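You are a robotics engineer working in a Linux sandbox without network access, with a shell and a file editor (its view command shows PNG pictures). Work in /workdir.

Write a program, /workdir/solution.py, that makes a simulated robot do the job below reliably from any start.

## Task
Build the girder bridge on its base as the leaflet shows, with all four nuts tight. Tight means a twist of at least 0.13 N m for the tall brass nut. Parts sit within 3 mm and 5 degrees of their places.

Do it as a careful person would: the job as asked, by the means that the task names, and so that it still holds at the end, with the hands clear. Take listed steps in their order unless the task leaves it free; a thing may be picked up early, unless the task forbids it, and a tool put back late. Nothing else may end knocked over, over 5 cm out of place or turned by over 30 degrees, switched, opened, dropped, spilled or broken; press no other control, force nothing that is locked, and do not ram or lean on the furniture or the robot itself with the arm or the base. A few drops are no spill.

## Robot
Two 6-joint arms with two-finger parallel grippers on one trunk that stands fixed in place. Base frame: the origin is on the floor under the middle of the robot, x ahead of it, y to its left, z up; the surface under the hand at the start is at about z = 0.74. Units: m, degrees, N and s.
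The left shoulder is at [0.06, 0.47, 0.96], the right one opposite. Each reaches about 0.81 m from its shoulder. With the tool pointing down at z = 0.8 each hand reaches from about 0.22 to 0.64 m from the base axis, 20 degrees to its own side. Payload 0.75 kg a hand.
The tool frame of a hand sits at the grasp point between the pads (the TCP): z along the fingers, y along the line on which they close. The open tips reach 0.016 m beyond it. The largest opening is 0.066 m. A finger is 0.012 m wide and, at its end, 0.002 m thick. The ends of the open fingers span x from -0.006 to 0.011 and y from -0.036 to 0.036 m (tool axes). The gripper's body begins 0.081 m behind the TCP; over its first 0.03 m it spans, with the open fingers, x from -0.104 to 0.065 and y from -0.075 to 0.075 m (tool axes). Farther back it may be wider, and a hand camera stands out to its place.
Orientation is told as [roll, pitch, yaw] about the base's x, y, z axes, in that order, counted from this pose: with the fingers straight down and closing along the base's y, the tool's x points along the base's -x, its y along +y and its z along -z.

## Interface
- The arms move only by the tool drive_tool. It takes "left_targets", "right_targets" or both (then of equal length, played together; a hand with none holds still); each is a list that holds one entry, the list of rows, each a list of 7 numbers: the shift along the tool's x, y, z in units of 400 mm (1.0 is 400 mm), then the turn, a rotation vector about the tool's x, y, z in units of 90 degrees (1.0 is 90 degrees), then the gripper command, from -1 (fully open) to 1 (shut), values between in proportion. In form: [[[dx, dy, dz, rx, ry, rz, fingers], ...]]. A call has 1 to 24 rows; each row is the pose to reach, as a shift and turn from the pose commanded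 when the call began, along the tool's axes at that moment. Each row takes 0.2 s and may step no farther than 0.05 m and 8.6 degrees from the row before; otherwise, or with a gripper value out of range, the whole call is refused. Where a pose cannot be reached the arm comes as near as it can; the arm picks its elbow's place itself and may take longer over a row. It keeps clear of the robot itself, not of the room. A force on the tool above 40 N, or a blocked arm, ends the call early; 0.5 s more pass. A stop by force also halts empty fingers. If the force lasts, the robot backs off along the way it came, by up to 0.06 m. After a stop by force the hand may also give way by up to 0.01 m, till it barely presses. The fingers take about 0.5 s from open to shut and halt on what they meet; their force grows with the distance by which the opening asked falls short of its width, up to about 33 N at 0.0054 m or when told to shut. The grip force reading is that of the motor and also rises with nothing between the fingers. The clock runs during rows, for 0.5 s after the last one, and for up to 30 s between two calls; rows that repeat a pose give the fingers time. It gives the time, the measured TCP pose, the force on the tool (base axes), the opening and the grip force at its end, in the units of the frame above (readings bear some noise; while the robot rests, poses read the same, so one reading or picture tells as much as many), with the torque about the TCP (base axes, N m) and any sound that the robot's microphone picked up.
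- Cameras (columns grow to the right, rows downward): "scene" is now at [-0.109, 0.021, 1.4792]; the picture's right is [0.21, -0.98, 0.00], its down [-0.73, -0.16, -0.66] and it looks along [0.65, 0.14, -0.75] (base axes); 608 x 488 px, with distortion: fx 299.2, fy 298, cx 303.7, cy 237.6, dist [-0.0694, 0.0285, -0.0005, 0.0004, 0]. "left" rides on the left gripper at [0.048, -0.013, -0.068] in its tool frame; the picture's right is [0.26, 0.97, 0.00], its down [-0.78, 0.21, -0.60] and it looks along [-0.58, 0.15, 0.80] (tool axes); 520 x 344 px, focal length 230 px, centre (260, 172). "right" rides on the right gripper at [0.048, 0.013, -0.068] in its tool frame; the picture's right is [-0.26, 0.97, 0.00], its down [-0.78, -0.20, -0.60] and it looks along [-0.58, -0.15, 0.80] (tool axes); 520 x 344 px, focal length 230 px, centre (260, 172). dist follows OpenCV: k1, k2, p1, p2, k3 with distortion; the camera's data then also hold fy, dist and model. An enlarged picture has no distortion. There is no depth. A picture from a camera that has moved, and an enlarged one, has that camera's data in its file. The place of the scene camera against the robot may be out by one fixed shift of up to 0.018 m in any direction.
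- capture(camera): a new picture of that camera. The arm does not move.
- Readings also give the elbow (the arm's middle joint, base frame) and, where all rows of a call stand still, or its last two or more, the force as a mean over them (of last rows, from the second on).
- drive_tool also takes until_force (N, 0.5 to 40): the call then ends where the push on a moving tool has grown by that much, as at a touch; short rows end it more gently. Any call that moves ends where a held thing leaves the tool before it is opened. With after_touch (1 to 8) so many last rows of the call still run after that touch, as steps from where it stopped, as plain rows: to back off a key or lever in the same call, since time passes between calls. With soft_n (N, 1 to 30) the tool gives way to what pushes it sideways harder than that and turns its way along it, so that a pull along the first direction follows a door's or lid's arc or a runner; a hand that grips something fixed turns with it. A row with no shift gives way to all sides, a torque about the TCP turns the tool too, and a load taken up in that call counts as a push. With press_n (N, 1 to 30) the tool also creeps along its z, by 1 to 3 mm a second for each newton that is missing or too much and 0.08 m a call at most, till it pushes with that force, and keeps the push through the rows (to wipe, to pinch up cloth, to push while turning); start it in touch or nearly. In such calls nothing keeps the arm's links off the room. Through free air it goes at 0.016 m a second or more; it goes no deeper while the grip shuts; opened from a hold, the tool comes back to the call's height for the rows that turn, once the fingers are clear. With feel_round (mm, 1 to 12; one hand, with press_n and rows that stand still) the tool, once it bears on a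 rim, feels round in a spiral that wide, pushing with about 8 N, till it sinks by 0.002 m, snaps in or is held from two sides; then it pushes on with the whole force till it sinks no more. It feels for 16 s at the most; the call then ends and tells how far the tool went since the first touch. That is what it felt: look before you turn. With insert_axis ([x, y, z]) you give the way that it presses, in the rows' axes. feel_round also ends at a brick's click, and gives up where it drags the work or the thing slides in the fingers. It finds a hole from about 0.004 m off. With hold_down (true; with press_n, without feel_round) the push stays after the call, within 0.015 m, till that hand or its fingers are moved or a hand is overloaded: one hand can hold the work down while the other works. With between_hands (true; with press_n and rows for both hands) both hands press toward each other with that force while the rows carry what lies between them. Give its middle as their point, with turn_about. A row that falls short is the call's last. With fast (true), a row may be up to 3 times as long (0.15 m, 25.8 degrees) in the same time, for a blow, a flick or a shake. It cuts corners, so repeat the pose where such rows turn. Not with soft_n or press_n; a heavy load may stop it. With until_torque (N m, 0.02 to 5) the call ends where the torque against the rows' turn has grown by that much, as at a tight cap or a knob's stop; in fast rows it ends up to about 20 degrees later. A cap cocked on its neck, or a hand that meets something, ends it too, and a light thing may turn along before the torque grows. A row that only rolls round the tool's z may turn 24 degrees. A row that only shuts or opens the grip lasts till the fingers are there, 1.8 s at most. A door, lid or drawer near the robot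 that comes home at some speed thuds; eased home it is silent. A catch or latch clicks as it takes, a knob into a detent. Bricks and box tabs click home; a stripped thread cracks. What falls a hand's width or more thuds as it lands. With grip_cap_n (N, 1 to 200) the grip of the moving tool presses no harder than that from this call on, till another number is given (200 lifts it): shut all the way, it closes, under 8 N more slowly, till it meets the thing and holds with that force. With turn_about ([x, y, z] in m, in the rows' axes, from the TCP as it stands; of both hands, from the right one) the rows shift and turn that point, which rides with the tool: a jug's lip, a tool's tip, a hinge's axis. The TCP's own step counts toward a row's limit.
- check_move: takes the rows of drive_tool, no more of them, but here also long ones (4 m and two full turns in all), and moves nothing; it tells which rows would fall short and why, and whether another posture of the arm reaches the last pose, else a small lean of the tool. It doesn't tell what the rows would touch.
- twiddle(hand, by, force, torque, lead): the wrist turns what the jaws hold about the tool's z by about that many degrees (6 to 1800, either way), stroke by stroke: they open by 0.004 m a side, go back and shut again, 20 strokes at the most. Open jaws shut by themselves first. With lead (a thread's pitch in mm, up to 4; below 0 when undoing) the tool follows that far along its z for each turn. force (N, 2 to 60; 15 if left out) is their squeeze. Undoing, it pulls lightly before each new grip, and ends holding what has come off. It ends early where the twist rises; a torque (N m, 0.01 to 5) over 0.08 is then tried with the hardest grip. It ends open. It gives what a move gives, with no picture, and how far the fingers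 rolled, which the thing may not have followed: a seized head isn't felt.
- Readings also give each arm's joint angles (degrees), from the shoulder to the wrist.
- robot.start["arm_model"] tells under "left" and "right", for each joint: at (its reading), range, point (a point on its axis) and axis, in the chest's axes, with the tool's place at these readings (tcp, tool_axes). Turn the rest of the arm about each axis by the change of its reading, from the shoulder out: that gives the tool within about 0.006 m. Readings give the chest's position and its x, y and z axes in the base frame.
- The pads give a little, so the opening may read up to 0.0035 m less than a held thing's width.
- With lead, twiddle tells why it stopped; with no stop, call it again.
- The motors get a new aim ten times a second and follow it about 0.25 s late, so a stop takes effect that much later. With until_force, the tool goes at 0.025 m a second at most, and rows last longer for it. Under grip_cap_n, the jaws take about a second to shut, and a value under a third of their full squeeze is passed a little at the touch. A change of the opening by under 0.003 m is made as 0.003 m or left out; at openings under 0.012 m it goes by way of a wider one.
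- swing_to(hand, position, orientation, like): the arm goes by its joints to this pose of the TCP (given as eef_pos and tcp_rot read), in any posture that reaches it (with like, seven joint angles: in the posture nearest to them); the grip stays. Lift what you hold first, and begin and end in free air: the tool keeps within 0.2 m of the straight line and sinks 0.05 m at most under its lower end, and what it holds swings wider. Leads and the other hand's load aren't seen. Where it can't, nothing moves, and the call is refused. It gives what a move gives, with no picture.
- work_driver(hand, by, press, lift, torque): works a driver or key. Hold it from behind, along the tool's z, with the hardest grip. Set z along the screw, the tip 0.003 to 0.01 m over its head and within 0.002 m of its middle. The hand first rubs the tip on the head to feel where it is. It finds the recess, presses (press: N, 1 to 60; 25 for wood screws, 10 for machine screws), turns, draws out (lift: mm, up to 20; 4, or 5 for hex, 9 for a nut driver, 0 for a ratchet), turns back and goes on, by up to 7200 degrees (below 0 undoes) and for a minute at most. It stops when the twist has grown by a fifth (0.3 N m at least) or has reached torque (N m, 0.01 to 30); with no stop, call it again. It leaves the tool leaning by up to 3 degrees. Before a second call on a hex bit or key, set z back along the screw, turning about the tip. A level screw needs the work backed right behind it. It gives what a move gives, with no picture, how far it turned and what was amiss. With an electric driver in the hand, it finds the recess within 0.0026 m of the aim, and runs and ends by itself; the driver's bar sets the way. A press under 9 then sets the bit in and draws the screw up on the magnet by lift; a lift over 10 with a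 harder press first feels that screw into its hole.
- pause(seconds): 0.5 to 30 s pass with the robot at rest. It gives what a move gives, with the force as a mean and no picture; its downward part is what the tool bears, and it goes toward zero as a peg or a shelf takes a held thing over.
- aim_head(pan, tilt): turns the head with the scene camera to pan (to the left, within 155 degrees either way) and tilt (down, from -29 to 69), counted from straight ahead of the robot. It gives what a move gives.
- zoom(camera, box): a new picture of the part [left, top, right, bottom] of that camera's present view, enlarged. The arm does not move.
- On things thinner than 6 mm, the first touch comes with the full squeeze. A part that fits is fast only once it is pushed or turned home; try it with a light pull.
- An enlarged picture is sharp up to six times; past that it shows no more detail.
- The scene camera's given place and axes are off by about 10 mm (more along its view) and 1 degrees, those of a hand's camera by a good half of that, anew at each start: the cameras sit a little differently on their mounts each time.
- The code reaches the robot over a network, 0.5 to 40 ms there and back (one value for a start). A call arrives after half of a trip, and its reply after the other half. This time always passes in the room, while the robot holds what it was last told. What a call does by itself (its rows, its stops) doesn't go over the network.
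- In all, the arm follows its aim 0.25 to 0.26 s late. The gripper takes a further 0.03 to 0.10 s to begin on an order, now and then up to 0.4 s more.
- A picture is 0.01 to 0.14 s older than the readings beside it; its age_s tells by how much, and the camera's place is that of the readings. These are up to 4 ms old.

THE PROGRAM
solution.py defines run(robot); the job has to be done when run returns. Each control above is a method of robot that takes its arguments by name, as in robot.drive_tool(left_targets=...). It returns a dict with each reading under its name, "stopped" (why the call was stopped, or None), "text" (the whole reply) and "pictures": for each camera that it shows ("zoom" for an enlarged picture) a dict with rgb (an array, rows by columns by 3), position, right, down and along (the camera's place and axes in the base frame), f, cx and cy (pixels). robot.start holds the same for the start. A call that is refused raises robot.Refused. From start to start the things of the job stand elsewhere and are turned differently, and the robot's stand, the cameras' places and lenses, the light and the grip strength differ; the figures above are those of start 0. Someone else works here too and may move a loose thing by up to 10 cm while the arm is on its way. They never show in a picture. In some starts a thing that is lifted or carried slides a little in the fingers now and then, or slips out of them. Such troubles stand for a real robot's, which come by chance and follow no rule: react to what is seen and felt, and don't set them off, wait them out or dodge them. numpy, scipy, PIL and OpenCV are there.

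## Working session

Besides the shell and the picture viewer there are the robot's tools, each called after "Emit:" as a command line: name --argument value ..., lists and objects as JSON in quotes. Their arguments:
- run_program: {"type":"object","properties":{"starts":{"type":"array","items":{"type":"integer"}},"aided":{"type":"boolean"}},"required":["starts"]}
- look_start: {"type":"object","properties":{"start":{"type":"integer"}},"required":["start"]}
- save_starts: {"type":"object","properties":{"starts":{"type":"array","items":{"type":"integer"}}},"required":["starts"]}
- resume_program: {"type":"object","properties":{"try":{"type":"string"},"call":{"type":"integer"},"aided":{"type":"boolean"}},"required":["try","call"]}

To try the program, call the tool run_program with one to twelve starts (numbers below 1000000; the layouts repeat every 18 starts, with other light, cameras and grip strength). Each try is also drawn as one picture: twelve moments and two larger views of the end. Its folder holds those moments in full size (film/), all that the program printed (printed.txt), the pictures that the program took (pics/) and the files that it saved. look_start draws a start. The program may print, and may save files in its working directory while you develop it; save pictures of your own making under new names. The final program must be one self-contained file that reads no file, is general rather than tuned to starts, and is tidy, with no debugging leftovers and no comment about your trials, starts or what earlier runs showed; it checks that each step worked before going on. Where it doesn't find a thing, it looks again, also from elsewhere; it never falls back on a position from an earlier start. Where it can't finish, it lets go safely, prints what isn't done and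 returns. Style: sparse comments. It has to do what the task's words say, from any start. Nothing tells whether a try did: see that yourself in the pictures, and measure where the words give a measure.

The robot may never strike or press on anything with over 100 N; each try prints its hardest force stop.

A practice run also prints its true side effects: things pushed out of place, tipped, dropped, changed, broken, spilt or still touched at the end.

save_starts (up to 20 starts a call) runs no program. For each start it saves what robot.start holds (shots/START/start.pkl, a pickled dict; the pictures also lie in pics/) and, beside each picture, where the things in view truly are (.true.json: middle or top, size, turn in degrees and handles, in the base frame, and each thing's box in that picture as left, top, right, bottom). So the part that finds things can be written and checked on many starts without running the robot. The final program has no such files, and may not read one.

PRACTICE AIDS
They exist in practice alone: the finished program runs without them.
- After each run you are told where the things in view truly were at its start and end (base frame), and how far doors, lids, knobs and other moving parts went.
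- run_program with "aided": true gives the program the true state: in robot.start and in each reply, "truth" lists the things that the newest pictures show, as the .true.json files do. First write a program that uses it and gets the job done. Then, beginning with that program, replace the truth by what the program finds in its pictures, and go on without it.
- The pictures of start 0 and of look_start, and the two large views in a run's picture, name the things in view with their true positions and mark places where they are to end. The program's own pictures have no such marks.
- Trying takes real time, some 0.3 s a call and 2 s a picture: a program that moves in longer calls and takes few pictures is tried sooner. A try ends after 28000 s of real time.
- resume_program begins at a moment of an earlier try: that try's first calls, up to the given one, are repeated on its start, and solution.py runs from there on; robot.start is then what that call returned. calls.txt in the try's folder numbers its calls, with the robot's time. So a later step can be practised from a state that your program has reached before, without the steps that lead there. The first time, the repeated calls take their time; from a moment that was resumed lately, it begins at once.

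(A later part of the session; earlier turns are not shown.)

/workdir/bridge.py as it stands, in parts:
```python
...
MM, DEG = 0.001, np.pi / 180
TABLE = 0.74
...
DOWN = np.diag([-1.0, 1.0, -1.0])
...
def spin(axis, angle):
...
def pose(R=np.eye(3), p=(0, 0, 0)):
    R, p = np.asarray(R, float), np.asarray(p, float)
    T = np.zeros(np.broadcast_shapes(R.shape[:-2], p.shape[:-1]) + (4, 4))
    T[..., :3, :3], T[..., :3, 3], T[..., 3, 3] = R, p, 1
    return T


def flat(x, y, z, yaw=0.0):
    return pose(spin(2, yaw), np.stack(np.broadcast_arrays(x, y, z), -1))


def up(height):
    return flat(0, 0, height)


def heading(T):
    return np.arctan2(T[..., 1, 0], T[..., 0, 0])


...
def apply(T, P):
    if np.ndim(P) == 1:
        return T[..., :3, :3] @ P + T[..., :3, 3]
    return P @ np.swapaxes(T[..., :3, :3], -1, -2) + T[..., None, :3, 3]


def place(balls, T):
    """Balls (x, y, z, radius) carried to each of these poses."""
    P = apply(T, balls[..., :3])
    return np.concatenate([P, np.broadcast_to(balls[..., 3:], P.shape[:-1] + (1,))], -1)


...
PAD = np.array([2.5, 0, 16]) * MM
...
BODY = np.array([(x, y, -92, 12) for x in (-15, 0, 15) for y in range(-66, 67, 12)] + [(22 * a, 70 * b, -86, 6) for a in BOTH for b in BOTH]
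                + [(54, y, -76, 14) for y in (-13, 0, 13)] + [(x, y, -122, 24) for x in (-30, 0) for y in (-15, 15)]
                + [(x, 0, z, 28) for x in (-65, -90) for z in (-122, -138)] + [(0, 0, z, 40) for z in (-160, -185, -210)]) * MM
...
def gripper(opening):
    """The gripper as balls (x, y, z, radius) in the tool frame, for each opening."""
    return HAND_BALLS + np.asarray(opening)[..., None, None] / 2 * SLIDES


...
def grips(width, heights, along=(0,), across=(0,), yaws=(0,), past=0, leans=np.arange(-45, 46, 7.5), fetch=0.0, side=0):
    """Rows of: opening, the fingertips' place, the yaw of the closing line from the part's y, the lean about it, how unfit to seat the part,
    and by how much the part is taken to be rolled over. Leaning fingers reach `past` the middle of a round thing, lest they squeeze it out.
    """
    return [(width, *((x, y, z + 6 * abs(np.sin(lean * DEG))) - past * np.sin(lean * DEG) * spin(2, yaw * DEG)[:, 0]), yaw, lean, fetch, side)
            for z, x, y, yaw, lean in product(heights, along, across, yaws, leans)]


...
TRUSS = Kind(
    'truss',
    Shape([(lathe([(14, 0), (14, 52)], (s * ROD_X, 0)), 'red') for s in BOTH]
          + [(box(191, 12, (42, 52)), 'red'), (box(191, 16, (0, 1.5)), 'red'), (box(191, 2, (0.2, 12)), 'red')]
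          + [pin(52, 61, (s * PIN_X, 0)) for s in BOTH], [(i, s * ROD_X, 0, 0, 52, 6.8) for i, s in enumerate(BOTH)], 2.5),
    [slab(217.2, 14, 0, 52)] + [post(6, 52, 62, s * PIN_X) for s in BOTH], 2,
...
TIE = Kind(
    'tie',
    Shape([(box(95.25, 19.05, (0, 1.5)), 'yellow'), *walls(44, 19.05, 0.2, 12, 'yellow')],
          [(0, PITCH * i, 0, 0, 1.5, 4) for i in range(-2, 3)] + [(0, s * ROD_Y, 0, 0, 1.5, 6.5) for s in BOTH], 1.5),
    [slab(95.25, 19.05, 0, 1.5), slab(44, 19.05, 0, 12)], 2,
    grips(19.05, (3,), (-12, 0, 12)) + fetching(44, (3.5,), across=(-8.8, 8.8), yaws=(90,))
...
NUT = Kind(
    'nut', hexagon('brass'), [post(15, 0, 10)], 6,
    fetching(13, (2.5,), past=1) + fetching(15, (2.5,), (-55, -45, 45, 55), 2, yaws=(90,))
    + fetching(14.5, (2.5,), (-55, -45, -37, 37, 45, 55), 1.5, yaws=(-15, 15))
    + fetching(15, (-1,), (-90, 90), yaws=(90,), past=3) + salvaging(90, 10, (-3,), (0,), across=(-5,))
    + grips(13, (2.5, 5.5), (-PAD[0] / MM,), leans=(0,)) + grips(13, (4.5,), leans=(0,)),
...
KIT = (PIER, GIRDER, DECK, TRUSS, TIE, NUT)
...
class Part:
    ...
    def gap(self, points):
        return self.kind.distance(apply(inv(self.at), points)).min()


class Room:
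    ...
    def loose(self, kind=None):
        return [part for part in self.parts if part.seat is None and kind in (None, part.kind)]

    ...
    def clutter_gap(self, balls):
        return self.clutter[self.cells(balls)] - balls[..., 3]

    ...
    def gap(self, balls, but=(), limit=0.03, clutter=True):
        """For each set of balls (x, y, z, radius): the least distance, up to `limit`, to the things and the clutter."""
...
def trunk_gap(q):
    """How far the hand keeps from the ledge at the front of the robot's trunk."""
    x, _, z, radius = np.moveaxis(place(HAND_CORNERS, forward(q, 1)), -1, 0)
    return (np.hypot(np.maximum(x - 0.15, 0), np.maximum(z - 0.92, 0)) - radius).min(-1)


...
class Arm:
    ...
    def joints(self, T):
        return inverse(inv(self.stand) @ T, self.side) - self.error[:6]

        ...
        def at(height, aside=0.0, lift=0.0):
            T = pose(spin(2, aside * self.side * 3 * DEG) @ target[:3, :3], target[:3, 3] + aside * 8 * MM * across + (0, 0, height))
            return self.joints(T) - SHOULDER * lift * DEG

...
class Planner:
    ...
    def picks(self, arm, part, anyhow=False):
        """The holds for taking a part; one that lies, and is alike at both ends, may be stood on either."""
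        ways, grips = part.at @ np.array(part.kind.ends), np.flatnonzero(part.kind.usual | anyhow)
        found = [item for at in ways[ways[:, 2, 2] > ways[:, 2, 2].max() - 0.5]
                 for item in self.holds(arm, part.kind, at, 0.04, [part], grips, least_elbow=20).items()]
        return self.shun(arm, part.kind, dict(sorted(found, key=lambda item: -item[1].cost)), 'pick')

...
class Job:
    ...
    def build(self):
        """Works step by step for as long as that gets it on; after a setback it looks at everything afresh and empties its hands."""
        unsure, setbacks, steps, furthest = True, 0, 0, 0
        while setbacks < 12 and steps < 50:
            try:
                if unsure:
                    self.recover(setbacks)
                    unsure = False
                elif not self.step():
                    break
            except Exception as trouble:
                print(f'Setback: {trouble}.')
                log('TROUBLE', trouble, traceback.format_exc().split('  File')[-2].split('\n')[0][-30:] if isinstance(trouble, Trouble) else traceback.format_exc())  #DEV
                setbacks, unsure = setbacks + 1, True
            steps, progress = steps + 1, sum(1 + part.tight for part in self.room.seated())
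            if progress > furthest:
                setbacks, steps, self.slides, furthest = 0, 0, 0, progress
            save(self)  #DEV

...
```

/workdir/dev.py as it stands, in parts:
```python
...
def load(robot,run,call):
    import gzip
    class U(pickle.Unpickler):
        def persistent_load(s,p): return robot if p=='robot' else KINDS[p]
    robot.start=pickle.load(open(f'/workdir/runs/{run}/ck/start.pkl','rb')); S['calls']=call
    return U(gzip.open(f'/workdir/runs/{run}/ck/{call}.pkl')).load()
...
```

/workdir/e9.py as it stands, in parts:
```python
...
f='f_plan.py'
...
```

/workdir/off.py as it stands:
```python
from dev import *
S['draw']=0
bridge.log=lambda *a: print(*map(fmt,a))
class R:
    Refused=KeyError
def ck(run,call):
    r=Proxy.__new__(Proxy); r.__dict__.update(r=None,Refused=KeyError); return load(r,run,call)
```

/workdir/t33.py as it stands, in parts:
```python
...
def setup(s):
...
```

View /workdir/v/a.png

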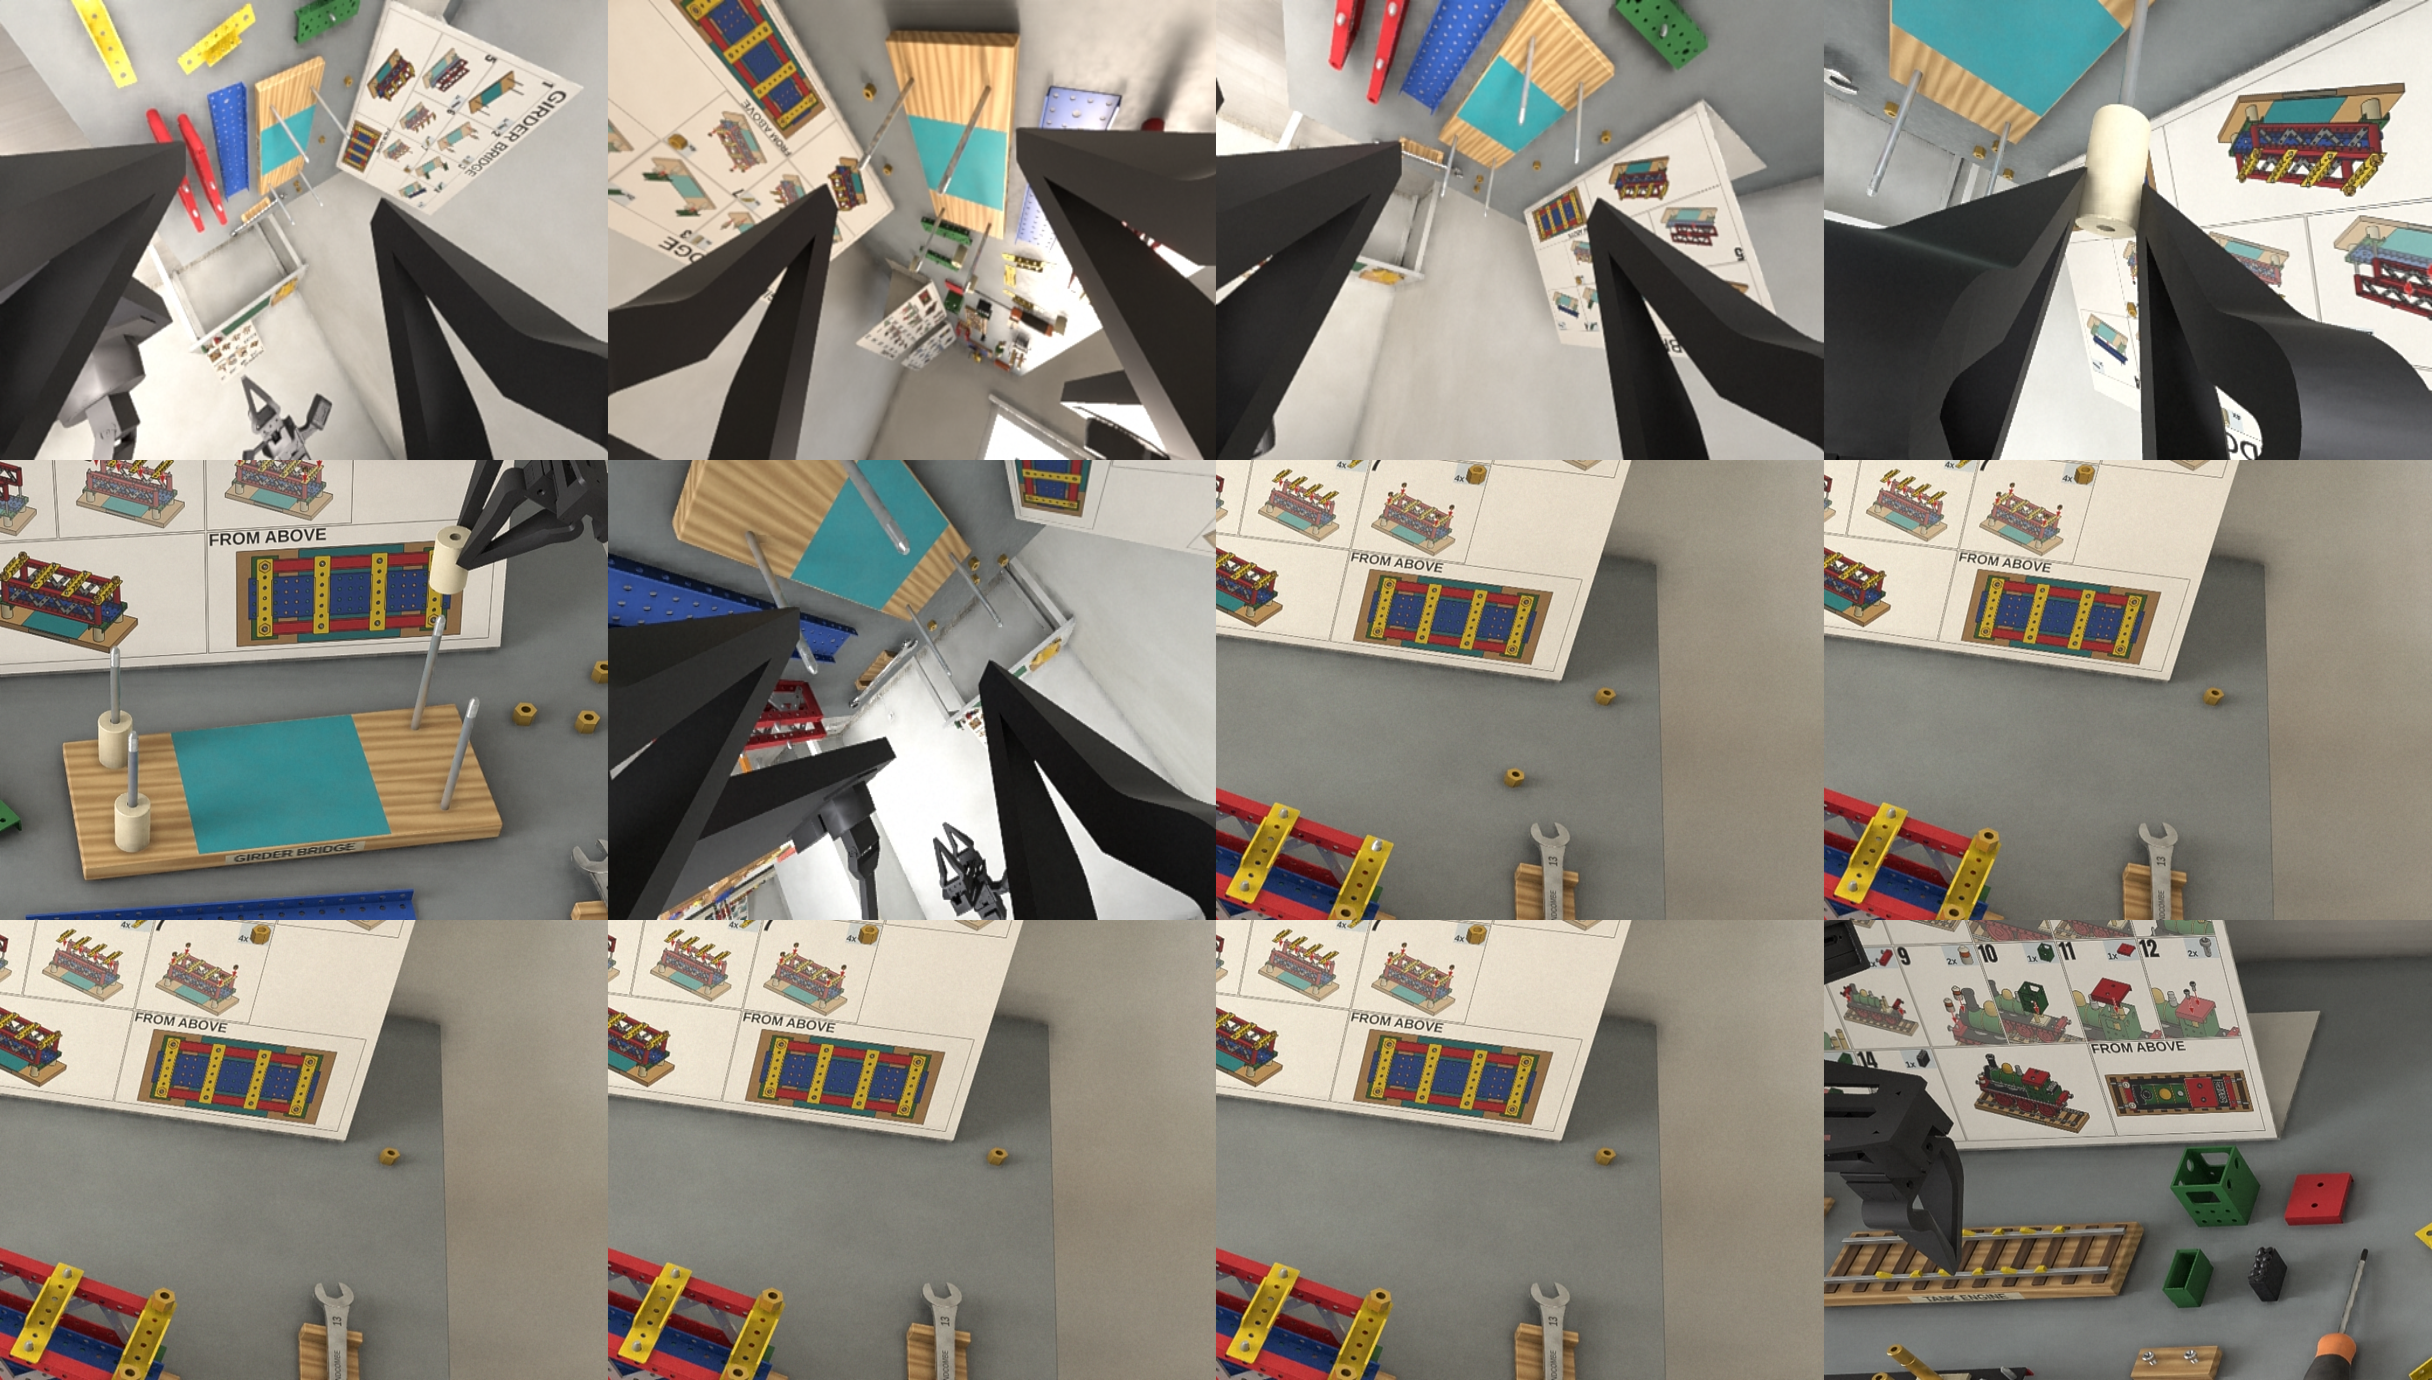

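```bash
cd /workdir && ls runs/047_start88/ck | sort -n | tr '\n' ' '; cat > t60.py <<'E'
from off import *
calls=sorted(int(f[:-4]) for f in os.listdir('runs/047_start88/ck') if f[0].isdigit())
for c in calls[::-1]:
    job=ck('047_start88',c)
    if job.room.loose(NUT): break
print(c,[(p.kind.name,(p.at[:2,3]*1e3).round()) for p in job.room.loose()], job.room.base.at[:2,3])
nut=job.room.loose(NUT)[0]; nut.at=flat(0.766,-0.245,TABLE,-7*DEG)
arm=job.arms[1]
print('err',arm.error[:6]/DEG,arm.error[6:9])
T=(nut.at@NUT.turns)[None]@NUT.grips[:,None]
q=arm.joints(T)
for g in range(len(NUT.grips)):
    for k in range(6):
        if np.isfinite(q[g,k]).all():
            balls=place(gripper(NUT.widths[g]+0.008),T[g,k])
            print(g,NUT.leans[g],NUT.widths[g],k,(q[g,k]/DEG).round(),'table',round((balls[:,2]-balls[:,3]).min()*1e3-740,1),'clutter',round(job.room.clutter_gap(balls).min()*1e3),'gap',round(float(job.room.gap(balls,[nut],clutter=False))*1e3))
print(job.planner.picks(arm,nut,True))
for lean in (45,55,60,62,65,68,70,75):
    R=spin(2,np.arctan2(0.225,0.706))@spin(1,-lean*DEG)@DOWN
    for roll in (0,1):
        RR=R@spin(2,roll*np.pi)
        T=pose(RR,nut.at[:3,3]+(0,0,0.0025+0.006*np.sin(lean*DEG))-RR@PAD)
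        balls=place(gripper(0.021),T)
        print(lean,roll,(arm.joints(T)/DEG).round(),round((balls[:,2]-balls[:,3]).min()*1e3-740,1), round((balls[-len(BODY):,2]-balls[-len(BODY):,3]).min()*1e3-740,1))
E
python t60.py
```

```text
start.pkl 10.pkl 42.pkl 77.pkl 118.pkl 161.pkl 164.pkl 173.pkl 192.pkl 239.pkl 258.pkl 298.pkl 338.pkl 357.pkl 361.pkl 370.pkl 391.pkl 430.pkl 462.pkl 483.pkl 504.pkl 508.pkl 531.pkl 560.pkl 596.pkl 639.pkl 673.pkl 705.pkl 739.pkl 758.pkl 787.pkl 831.pkl 835.pkl 853.pkl 867.pkl 880.pkl 899.pkl 948.pkl 981.pkl 986.pkl 989.pkl 1015.pkl 1063.pkl 1097.pkl 1124.pkl 1174.pkl 1207.pkl 1233.pkl 1258.pkl 1311.pkl 1344.pkl 1377.pkl 1410.pkl 1443.pkl 1476.pkl 1509.pkl 1529.pkl 1547.pkl 1580.pkl 1614.pkl 1647.pkl 1680.pkl 1714.pkl 1736.pkl 1754.pkl 1785.pkl 1818.pkl 1852.pkl 1887.pkl 1920.pkl 1944.pkl 1962.pkl 1995.pkl 2028.pkl 2061.pkl 2094.pkl 2128.pkl 2148.pkl 2167.pkl 2189.pkl 2223.pkl 2247.pkl 1258 [('nut', array([475., 201.]))] [0.4 0. ]
err [-0.1  0.2  0.2  3.8  1.4 -2.4] [-0. -0.  0.]
0 -55.0 0.013000000000000001 0 [ 26.  80.  25. -54.  33.  67.] table 2.5 clutter 19 gap 30
8 55.0 0.013000000000000001 3 [  26.   79.   28.  -56.   32. -110.] table -17.2 clutter -12 gap 30
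9 -55.0 0.015 5 [ 17.  71.  45.  25.   9. -29.] table 2.5 clutter 24 gap 30
10 -45.0 0.015 5 [18. 77. 26.  4. 31. -9.] table 2.5 clutter 21 gap 30
11 45.0 0.015 2 [ 18.  75.  30.   5.  28. 171.] table 2.5 clutter 21 gap 30
12 55.0 0.015 2 [ 17.  71.  46.  28.   8. 147.] table -17.2 clutter 24 gap 30
13 -55.0 0.0145 1 [ 13.  75.  35.  48.  25. -62.] table 2.5 clutter 25 gap 30
18 55.0 0.0145 4 [ 13.  75.  37.  51.  24. 115.] table -17.2 clutter 25 gap 30
19 -55.0 0.0145 0 [ 22.  72.  43. -49.  14.  55.] table 2.5 clutter 20 gap 30
20 -45.0 0.0145 0 [ 21.  79.  22. -20.  34.  24.] table 2.5 clutter 20 gap 30
23 45.0 0.0145 3 [  22.   77.   27.  -21.   31. -154.] table 2.5 clutter 20 gap 30
24 55.0 0.0145 3 [  22.   71.   44.  -53.   13. -122.] table -17.2 clutter 20 gap 30
25 -90.0 0.015 5 [  17.   83.   46.  166.   39. -170.] table -60.5 clutter 24 gap 30
26 90.0 0.015 2 [ 17.  84.  45. 166.  39.  10.] table -115.5 clutter 24 gap 30
27 0.0 0.01 2 [ 17.  84.  46. 166.  39. 100.] table -73.0 clutter -12 gap 30
28 0.0 0.01 2 [ 17.  84.  45. 165.  39. -79.] table -73.0 clutter 32 gap 30
{}
45 0 [19. 77. 27. -5. 30.  4.] 2.5 21.4
45 1 [  19.   75.   31.   -5.   27. -176.] 2.5 10.9
55 0 [19. 71. 45. -8.  7.  7.] 2.5 4.0
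55 1 [  19.   70.   46.   -8.    6. -173.] -17.2 -17.2
60 0 [  19.   70.   50. -101.   -1.  100.] -4.9 -4.9
60 1 [  19.   70.   51. -151.   -0.  -30.] -31.4 -31.4
62 0 [  19.   70.   51. -173.    2.  172.] -8.5 -8.5
62 1 [  19.   70.   52. -175.    3.   -6.] -37.1 -37.1
65 0 [  19.   70.   53. -179.    7.  178.] -13.9 -13.9
65 1 [  19.   71.   53. -180.    8.   -2.] -45.6 -45.6
68 0 [  19.   71.   54. -181.   12.  180.] -19.2 -19.2
68 1 [  19.   71.   54. -181.   12.   -0.] -54.0 -54.0
70 0 [  19.   71.   54. -181.   15.  180.] -22.8 -22.8
70 1 [  19.   72.   55. -181.   15.    0.] -59.6 -59.6
75 0 [  19.   73.   55. -182.   22.  181.] -31.6 -31.6
75 1 [  19.   74.   55. -182.   22.    1.] -73.3 -73.3
```

```bash
cd /workdir && python - <<'E'
import pickle
s=pickle.load(open('shots/16/start.pkl','rb'))
m=s['arm_model']['right']
print(m if isinstance(m,list) else {k:(v if k!='joints' else [(j['at'],j['range']) for j in v]) for k,v in m.items()})
E
cat ed.py full.py final.sh build.sh; cat dev.py | head -80; grep -n "strain(" src/*.py | grep -v "def " | wc -l
```

```text
{'at': [51.53, 14.46, 0.0, 73.4, 0.02, 93.49, 51.17], 'range': [[-175.0, 175.0], [-104.0, 70.0], [0.0, 0.0], [2.0, 178.0], [-175.0, 175.0], [-105.0, 126.0], [-175.0, 175.0]], 'point': [[0.06, -0.47, -0.048], [0.06, -0.47, 0.0], [0.06, -0.47, 0.0], [0.1425, -0.3662, 0.2756], [0.2668, -0.2097, 0.2831], [0.329, -0.1315, 0.2868], [0.3274, -0.1334, 0.1821]], 'axis': [[0.0, 0.0, 1.0], [-0.7829, 0.6221, 0.0], [0.0, 0.0, 0.0], [-0.7829, 0.6221, 0.0], [0.6217, 0.7824, 0.0372], [-0.7829, 0.6221, 0.0003], [-0.0149, -0.0184, -0.9997]], 'slides': [False, False, False, False, False, False, False], 'tcp': [0.3261, -0.1352, 0.0871], 'tool_axes': [[-0.9999, -0.0053, 0.0142], [-0.0055, 0.9998, -0.0183], [-0.0141, -0.0184,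 -0.9997]]}
def sub(f,a,b,n=1):
    f=f if '/' in f or f.endswith('.py') and '_' not in f[:2] else 'src/'+f
    s=open(f).read(); assert s.count(a)>=1,(f,a)
    if n==1: assert s.count(a)==1,(f,a,s.count(a))
    open(f,'w').write(s.replace(a,b))
def between(f,a,b,new):
    """replace from the start of a up to (not including) b"""
    f='src/'+f; s=open(f).read(); assert s.count(a)==1,(f,a,s.count(a))
    i=s.index(a); j=len(s) if b is None else s.index(b,i+1)
    open(f,'w').write(s[:i]+new+s[j:])
import sys; sys.path.insert(0,'/workdir')
from dev import *
def run(robot):
    try: bridge.run(Proxy(robot))
    except Exception:
        log(traceback.format_exc()); print(traceback.format_exc()[-200:])
    import resource; log('END cpu',time.process_time()-S['t0'],'MB',resource.getrusage(0).ru_maxrss/1e3)
#!/bin/bash
cd /workdir && ./build.sh && grep -v '#DEV' bridge.py > solution.py && python -m py_compile solution.py && wc solution.py
#!/bin/bash
cd /workdir && cat src/*.py > bridge.py && python -m py_compile bridge.py
"""Dev harness: logging, overlays, checkpoints."""
import os,sys,pickle,time,json,builtins,traceback
import numpy as np,cv2
import bridge
from bridge import *
np.set_printoptions(precision=1,suppress=True,linewidth=200)
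S=dict(calls=0,clock=0,pics=0,n=0,t0=time.process_time())
def fmt(a):
    if isinstance(a,np.ndarray) and a.shape==(6,): return str(a*np.r_[[1e3]*3,[1/DEG]*3]) if np.abs(a[:3]).max()<0.1 else str(a)
    if isinstance(a,(float,np.floating)): return f'{a:.2f}'
    if isinstance(a,tuple): return '('+' '.join(f'{v:.4f}' for v in a)+')'
    return str(a)
def log(*a):
    with open('log.txt','a') as f: print(f"[{S['calls']} {S['clock']:.0f}s o{S['n']}]",*map(fmt,a),file=f)
def describe(m):
    k=m.part.kind; g=k.grips[m.grip]
    return f"MOVE {k.name} {m.arm.name[0]} lean {k.leans[m.grip]:.0f} pad {apply(g,PAD)*1e3} c {m.cost:.1f}={m.pick.cost:.1f}+{m.put.cost:.1f} drop {m.put.drop*1e3:.0f} {m.pick.at[:2,3]*1e3}->{m.put.at[:3,3]*1e3} {'SEAT' if m.seat is not None else ''}"
bridge.log=log; bridge.describe=describe
class Proxy:
    def __init__(s,r): s.r=r; s.start=r.start; s.Refused=r.Refused
    def __getattr__(s,n):
        f=getattr(s.r,n)
        def g(**k):
            r=f(**k); S['calls']+=1; S['clock']=r.get('clock',S['clock']); S['last']=r
            if n in('zoom','capture'):
                for k,p in r['pictures'].items():
                    os.makedirs('p',exist_ok=True); p['src']=os.path.abspath(f"p/{S['calls']}.png"); cv2.imwrite(p['src'],np.asarray(p['rgb'])[...,::-1],[16,1])
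            extra=[l for l in r['text'].split('\n') if l and not l.startswith(('clock','left_','right_','chest','head pan','left joints','right joints'))]
            if n not in('zoom','capture') and (r.get('stopped') or extra): log('!!',n,r.get('stopped'),extra)
            return r
        return g
def overlay(views,bodies,screens,poses):
    ims=[]
    for pic,mount in views:
        cam=chain(poses,mount); im=np.clip(pic.rgb,0,255).astype(np.uint8)[...,::-1].copy()
        pl={n:chain(poses,l) for n,(s,l) in bodies.items()}
        bl=[(s,chain(poses,l),m) for s,l,m in screens]+[(bodies[n][0],T,-1e-4) for n,T in pl.items()]
        for n,(s,l) in bodies.items():
            i,uv,nn,o=visible(pic,cam,s,pl[n],bl,spacing=5)
            for (u,v),oo in zip(uv,o): cv2.circle(im,(int(u*16),int(v*16)),12,(255,0,255) if oo else (255,255,0),-1,cv2.LINE_AA,4)
        ims.append(im)
    h=max(i.shape[0] for i in ims); return np.hstack([np.pad(i,((0,h-i.shape[0]),(0,0),(0,0))) for i in ims])
_fit=bridge.fit
def fit(views,bodies,screens,poses,free,search):
    r=_fit(views,bodies,screens,poses,free,search)
    if views[0][0].size[0]<700 and 'camera' not in free and S.get('draw',1):
        os.makedirs('o',exist_ok=True); S['n']+=1; cv2.imwrite(f"o/{S['n']}.jpg",overlay(views,bodies,screens,r[0]),[1,80])
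        with open(f"o/{S['n']}.pkl",'wb') as f: F(f).dump((views,bodies,screens,poses,free,search))
    return r
bridge.fit=fit
_init=Picture.__init__
def init(s,data,grey=None): _init(s,data,grey); s.src=data.get('src'); s.data={k:v for k,v in data.items() if k!='rgb'}
Picture.__init__=init
class F(pickle.Pickler):
    def persistent_id(s,o):
        if isinstance(o,Picture): return ('pic',o.src,o.grey,o.data,{k:getattr(o,k) for k in ('cam','tool','q','blinds') if hasattr(o,k)})
        if isinstance(o,Kind): return ('kind',o.name)
        if isinstance(o,Shape):
            for k in KINDS.values():
                if k.shape is o: return ('shape',k.name)
def loadfit(f):
    from PIL import Image
    class U(pickle.Unpickler):
        def persistent_load(s,p):
            if p[0]=='pic':
                pic=Picture(dict(p[3],rgb=np.array(Image.open(p[1]).convert('RGB'))),p[2]); pic.__dict__.update(p[4]); return pic
            return KINDS[p[1]] if p[0]=='kind' else KINDS[p[1]].shape
    return U(open(f,'rb')).load()
KINDS={k.name:k for k in KIT+(BASE,)}
class P(pickle.Pickler):
    def persistent_id(s,o): return 'robot' if isinstance(o,Proxy) else o.name if isinstance(o,Kind) else None
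def save(job,tag=''):
    os.makedirs('ck',exist_ok=True); import gzip
    with gzip.open(f"ck/{S['calls']}.pkl",'wb',1) as f: P(f).dump(job)
    if not os.path.exists('ck/start.pkl'): pickle.dump(job.robot.start,open('ck/start.pkl','wb'))
    log('CHECKPOINT',tag,'cpu',time.process_time()-S['t0'])
def load(robot,run,call):
    import gzip
    class U(pickle.Unpickler):
        def persistent_load(s,p): return robot if p=='robot' else KINDS[p]
18
```

```bash
cd /workdir && head -30 mc.py | cut -c1-220; for d in runs/04[4-9]_* runs/050_*; do echo "$(basename $d): $(grep -h 'Setback' $d/printed.txt | sed 's/Setback: //' | sort | uniq -c | tr -s ' ' | tr '\n' ';' | cut -c1-230) $(tail -1 $d/printed.txt | cut -c1-12)"; done
```

```text
import os,sys
from t33 import *
for arg in sys.argv[2:]:
    os.environ['REAL'],s=arg.split(':'); s=int(s); rng=np.random.default_rng(s+1000*int(sys.argv[1]))
    job,out=setup(s); room=job.room; carry=job.carry; t=time.time(); n_drop=[0]
    def c(m):
        p,k=m.part,m.part.kind
        if m.put is m.pick:
            h=job.planner.resting(m.arm,p,inv(k.grips[m.grip]),k.widths[m.grip]); p.at=h.at if h.at[2,2]<0.3 else flat(*h.at[:2,3],TABLE,heading(h.at)); out.append('RESCUE'); return
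        if n_drop[0]<4 and rng.random()<0.2:
            for _ in range(30):
                f=rng.random(); xy=(m.pick.at*(1-f)+m.put.at*f)[:2,3]+rng.normal(size=2)*(0.02+0.05*f); rest=k.rests[rng.integers(len(k.rests))]
                at=flat(*xy,TABLE,rng.random()*7)@rest; sk=apply(at,k.shape.skin)
                if room.gap(np.c_[sk,0*sk[:,0]],[p])>3*MM and (xy@room.safe[:,:2].T+room.safe[:,2]<0.01).all() and room.support(xy)==TABLE:
                    p.at=at; n_drop[0]+=1; out.append(f'\n  FALL {k.name}{(xy*1e3).round().astype(int).tolist()} up{rest[2,2]:.0f} base{(room.base.at[:2,3]*1e3).round().astype(int).tolist()}'); return
        carry(m)
    job.carry=c; res='ok'
    try:
        for n in range(70):
            if not job.step(): break
        else: res='LOOP'
    except Trouble as e: res=str(e).upper()
    print(arg,res,n,f'{time.time()-t:.0f}s','slides',job.slides,'' if res in('ok','-') else ' '.join(out).split('\n')[-1][:260],flush=True)
    if res not in('ok','-'):
        for a in ('carry','use','survey','search','audit'): delattr(job,a)
        del job.hands.drag,job.hands.push; job.robot=job.scene.robot=None
        for a in job.arms: a.robot=None
        P(open(f'v/mc{sys.argv[1]}_{s}.pkl','wb')).dump(job)
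044_start36:  1 the deck has slipped out of the fingers.; 1 the truss has slipped out of the fingers.; Not done: 4 
044_start37:  3 no deck is to be found.; 1 the deck is not to be seen in its place.; 2 the pier has slipped out of the fingers.; 1 the truss has slipped out of the fingers.; 7 there is no way to move a deck on.; Not done: 1 
044_start46:  1 the pier has slipped out of the fingers.; 1 the truss has slipped out of the fingers.; Not done: 4 
044_start47:  1 the girder has slipped out of the fingers.; 1 the truss has slipped out of the fingers.; Not done: 4 
044_start51:  1 the deck does not sit right.; 1 the deck has slipped out of the fingers.; 1 the girder has slipped out of the fingers.; 1 the truss has slipped out of the fingers.; Not done: 4 
044_start52:  1 the girder is not where it was.; 1 the pier has slipped out of the fingers.; 1 the truss has slipped out of the fingers.; Not done: 4 
044_start53:  1 the girder has slipped out of the fingers.; 2 the pier has slipped out of the fingers.; 1 the pier is not where it was.; 1 the truss has slipped out of the fingers.; Not done: 4 
044_start57:  1 the deck does not sit right.; 2 the deck has slipped out of the fingers.; 1 the fingers shut on 1 mm, which is no deck.; 8 there is no way to move a deck on.; Not done: 1 
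045_start55:  11 no girder is to be found.; 1 the girder has slipped out of the fingers.; Not done: 1 
045_start56:  1 the tie has slipped out of the fingers.; The bridge i
045_start58:  The bridge i
045_start59:  1 the tie is not where it was.; The bridge i
045_start60:  The bridge i
045_start61:  1 the deck has slipped out of the fingers.; 1 the nut is not where it was.; The bridge i
045_start62:  1 the girder has slipped out of the fingers.; 1 the pier has slipped out of the fingers.; The bridge i
045_start63:  12 there is no way to move a nut on.; Not done: 1 
045_start66:  1 the deck has slipped out of the fingers.; The bridge i
045_start67:  1 the right arm was stopped: out of reach.; The bridge i
045_start68:  The bridge i
045_start75:  1 the nut is not where it was.; The bridge i
046_start54:  The bridge i
046_start64:  The bridge i
046_start65:  2 no nut is to be found.; 1 the nut is not to be seen in its place.; 2 the nut is not where it was.; 1 the tie is not where it was.; The bridge i
046_start69:  1 the pier has slipped out of the fingers.; The bridge i
046_start70:  The bridge i
046_start71:  1 the nut does not get down to the table.; 4 the nut does not sit on its rod.; The bridge i
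047_start73:  1 the nut has slipped out of the fingers.; The bridge i
047_start74:  1 the girder is not where it was.; 1 the nut has slipped out of the fingers.; The bridge i
047_start76:  1 the nut has slipped out of the fingers.; 1 the right arm was stopped: out of reach.; The bridge i
047_start77:  1 the nut has slipped out of the fingers.; The bridge i
047_start79:  1 the nut has slipped out of the fingers.; The bridge i
047_start80:  1 the fingers do not get down round the pier.; 1 the nut has slipped out of the fingers.; 1 the pier has slipped out of the fingers.; The bridge i
047_start81:  1 the deck does not go over its pins.; 1 the deck is not where it was.; 1 the nut does not get down to the table.; 1 the nut is not to be seen in its place.; 1 the tie has slipped out of the fingers.; The bridge i
047_start82:  11 no nut is to be found.; 1 the fingers do not get down round the pier.; 1 the nut has slipped out of the fingers.; 1 the nut is not where it was.; Not done: 1 
047_start83:  1 the nut has slipped out of the fingers.; The bridge i
047_start85:  1 the nut has slipped out of the fingers.; 1 the right arm was stopped: out of reach.; The bridge i
047_start88:  1 the girder is not where it was.; 1 the nut has slipped out of the fingers.; 1 the pier is not where it was.; The bridge i
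047_start89:  1 the nut does not sit right.; 1 the nut has slipped out of the fingers.; 1 the pier is not where it was.; The bridge i
048_start72:  1 the pier is not where it was.; The bridge i
048_start78:  1 the pier is not where it was.; The bridge i
048_start84:  1 the pier is not where it was.; 1 the tie is not where it was.; The bridge i
048_start86:  The bridge i
048_start87:  The bridge i
048_start99:  1 the tie has slipped out of the fingers.; The bridge i
049_start101:  The bridge i
049_start107:  1 the tie has slipped out of the fingers.; The bridge i
049_start91:  1 the girder has slipped out of the fingers.; 1 the girder is not where it was.; The bridge i
049_start92:  The bridge i
049_start94:  1 the tie has slipped out of the fingers.; The bridge i
049_start97:  1 the fingers do not get down round the girder.; The bridge i
050_start100:  1 the nut is not where it was.; The bridge i
050_start103:  The bridge i
050_start106:  1 the nut is not where it was.; 12 there is no way to move a nut on.; Not done: 1 
050_start93:  The bridge i
050_start95:  2 the tie has slipped out of the fingers.; 1 the tie is not where it was.; The bridge i
050_start98:  1 the pier is not where it was.; The bridge i
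```

```bash
cd /workdir && cat > t61.py <<'E'
import os,sys
from t33 import *
from collections import Counter
orig=bridge.strain
def mk(l2,l5):
    def strain(q, least_elbow=30):
        q = np.nan_to_num(q / DEG, nan=999)
        possible = np.array(np.all((q > (-120, -70, least_elbow, -160, l5, -163)) & (q < (120, l2, 165, 160, 120, 163)), -1))
        possible[possible] = trunk_gap(q[possible] * DEG) > 0.018
        return np.where(possible, 1., np.inf)
    return strain
tot=Counter()
for arg in sys.argv[1:]:
    os.environ['REAL'],s=arg.split(':'); s=int(s); rng=np.random.default_rng(s)
    job,out=setup(s); room=job.room; parts=list(room.parts); base=room.base.at; bad=[]
    for p in parts:
        at0=p.at
        for n in range(12):
            for _ in range(40):
                r=rng.uniform(0.04,0.1); a=rng.random()*2*np.pi
                at=flat(*(at0[:2,3]+r*np.array([np.cos(a),np.sin(a)])),TABLE,heading(at0)+rng.normal()*0.3); sk=apply(at,p.kind.shape.skin); b=np.c_[sk,0*sk[:,0]]
                if room.gap(b,[p])>8*MM and at[0,3]>0.25 and at[1,3]>base[1,3]-0.3: break
            else: continue
            p.at=at; room.parts=[o for o in parts if KIT.index(o.kind)>=KIT.index(p.kind)]
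            if p.kind in (NUT,TIE,TRUSS): room.base.at=up(-1)@base
            res=[]
            for l2,l5 in ((68,12),(69.7,5)):
                bridge.strain=mk(l2,l5); res.append(any(job.planner.picks(a,p,True) for a in job.arms))
                if res[-1]: break
            if not res[-1]:
                reach=any(np.isfinite(job.planner.reach(a,p.kind,p.at,np.flatnonzero(np.abs(p.kind.leans)<63),0.04,20)[0]).any() for a in job.arms)
            key='ok' if res[0] else 'stretch' if res[1] else 'blocked' if reach else 'far'
            tot[p.kind.name,key]+=1
            if key!='ok': bad.append((p.kind.name[:2],key,(at[:2,3]*1e3).round().astype(int).tolist()))
            room.parts=parts; room.base.at=base; p.at=at0
    print(arg,(base[:2,3]*1e3).round(),bad,flush=True)
print(sorted(tot.items()))
E
nproc; (timeout 560 python t61.py 047:73 047:74 047:76 047:77 047:79 047:80 > v/a1.txt 2>&1 &  timeout 560 python t61.py 047:81 047:82 047:83 047:85 047:88 047:89 > v/a2.txt 2>&1; wait); cat v/a1.txt v/a2.txt
```

```text
2
047:73 [ 534. -123.] []
047:74 [529. -12.] [('de', 'blocked', [399, -33]), ('de', 'blocked', [400, -33]), ('ti', 'far', [771, 339]), ('ti', 'far', [816, 328]), ('ti', 'far', [794, 396]), ('ti', 'far', [782, 312]), ('ti', 'far', [811, 292]), ('ti', 'far', [791, 341]), ('pi', 'far', [794, 245]), ('pi', 'far', [802, 230])]
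047:76 [534. -70.] [('de', 'blocked', [402, -100])]
047:77 [550. -28.] [('ti', 'stretch', [751, 335]), ('pi', 'far', [699, 40]), ('pi', 'blocked', [638, 40]), ('pi', 'far', [681, -3]), ('pi', 'far', [679, 6]), ('pi', 'blocked', [644, 32]), ('pi', 'stretch', [663, -86]), ('pi', 'far', [715, -47])]
047:79 [562. -73.] [('de', 'blocked', [436, -128]), ('de', 'blocked', [432, -118]), ('de', 'blocked', [429, -131]), ('gi', 'far', [793, 352]), ('gi', 'far', [796, 310]), ('gi', 'far', [798, 327]), ('gi', 'stretch', [783, 308]), ('gi', 'stretch', [771, 320]), ('pi', 'far', [709, -17]), ('pi', 'blocked', [704, -117]), ('pi', 'far', [694, 3]), ('pi', 'stretch', [645, 4]), ('pi', 'blocked', [709, -81]), ('pi', 'far', [697, 28]), ('pi', 'far', [717, 5]), ('nu', 'far', [709, -82]), ('nu', 'stretch', [708, -90]), ('nu', 'far', [683, -21]), ('nu', 'far', [686, -3]), ('nu', 'stretch', [712, -103]), ('nu', 'stretch', [691, -76])]
047:80 [513. -20.] [('de', 'blocked', [375, 14]), ('de', 'blocked', [383, 33]), ('pi', 'stretch', [613, 9]), ('pi', 'blocked', [642, 68]), ('pi', 'blocked', [614, -32]), ('pi', 'stretch', [602, -39]), ('pi', 'blocked', [643, 59]), ('nu', 'far', [642, -19]), ('nu', 'stretch', [656, -68]), ('nu', 'stretch', [652, -62])]
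[(('deck', 'blocked'), 8), (('deck', 'ok'), 45), (('girder', 'far'), 3), (('girder', 'ok'), 138), (('girder', 'stretch'), 2), (('nut', 'far'), 4), (('nut', 'ok'), 279), (('nut', 'stretch'), 5), (('pier', 'blocked'), 7), (('pier', 'far'), 10), (('pier', 'ok'), 267), (('pier', 'stretch'), 4), (('tie', 'far'), 6), (('tie', 'ok'), 281), (('tie', 'stretch'), 1), (('truss', 'ok'), 142)]
047:81 [541. -73.] [('de', 'blocked', [415, -142]), ('de', 'blocked', [447, -133]), ('nu', 'stretch', [691, -67]), ('nu', 'stretch', [644, -11]), ('nu', 'stretch', [687, -67]), ('nu', 'blocked', [673, 16]), ('nu', 'far', [678, 3]), ('nu', 'blocked', [684, -81]), ('nu', 'stretch', [679, 38])]
047:82 [550.  82.] [('de', 'blocked', [423, -18]), ('de', 'blocked', [425, -2]), ('de', 'blocked', [416, -44]), ('gi', 'far', [843, 305]), ('gi', 'stretch', [781, 281]), ('gi', 'far', [806, 308]), ('gi', 'far', [802, 317]), ('gi', 'far', [803, 333]), ('gi', 'far', [830, 311]), ('nu', 'far', [702, -79]), ('nu', 'stretch', [661, -56]), ('nu', 'far', [681, 64])]
047:83 [547.  29.] [('de', 'blocked', [428, -36]), ('pi', 'stretch', [658, 46]), ('pi', 'blocked', [652, 53]), ('pi', 'blocked', [666, 61]), ('pi', 'stretch', [674, 49])]
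047:85 [511.  45.] [('nu', 'far', [657, 36]), ('nu', 'far', [647, 2]), ('nu', 'stretch', [653, -24]), ('nu', 'stretch', [640, 5]), ('nu', 'stretch', [616, 18])]
047:88 [563.  24.] [('de', 'blocked', [433, 17]), ('gi', 'far', [783, 280]), ('gi', 'far', [823, 340]), ('gi', 'far', [826, 293]), ('gi', 'stretch', [774, 343]), ('gi', 'far', [787, 324]), ('gi', 'far', [842, 329]), ('gi', 'far', [842, 302]), ('gi', 'far', [827, 349]), ('nu', 'stretch', [744, -218]), ('nu', 'far', [763, -239]), ('nu', 'stretch', [656, 66]), ('nu', 'far', [683, 77]), ('nu', 'stretch', [713, 144]), ('nu', 'far', [706, 106]), ('nu', 'far', [710, 100])]
047:89 [515. -70.] [('de', 'blocked', [369, -98]), ('pi', 'far', [636, -9]), ('nu', 'stretch', [616, -18]), ('nu', 'stretch', [629, -25]), ('nu', 'far', [625, -8])]
[(('deck', 'blocked'), 8), (('deck', 'ok'), 50), (('girder', 'far'), 12), (('girder', 'ok'), 130), (('girder', 'stretch'), 2), (('nut', 'blocked'), 2), (('nut', 'far'), 10), (('nut', 'ok'), 263), (('nut', 'stretch'), 13), (('pier', 'blocked'), 2), (('pier', 'far'), 1), (('pier', 'ok'), 283), (('pier', 'stretch'), 2), (('tie', 'ok'), 281), (('truss', 'ok'), 142)]
```

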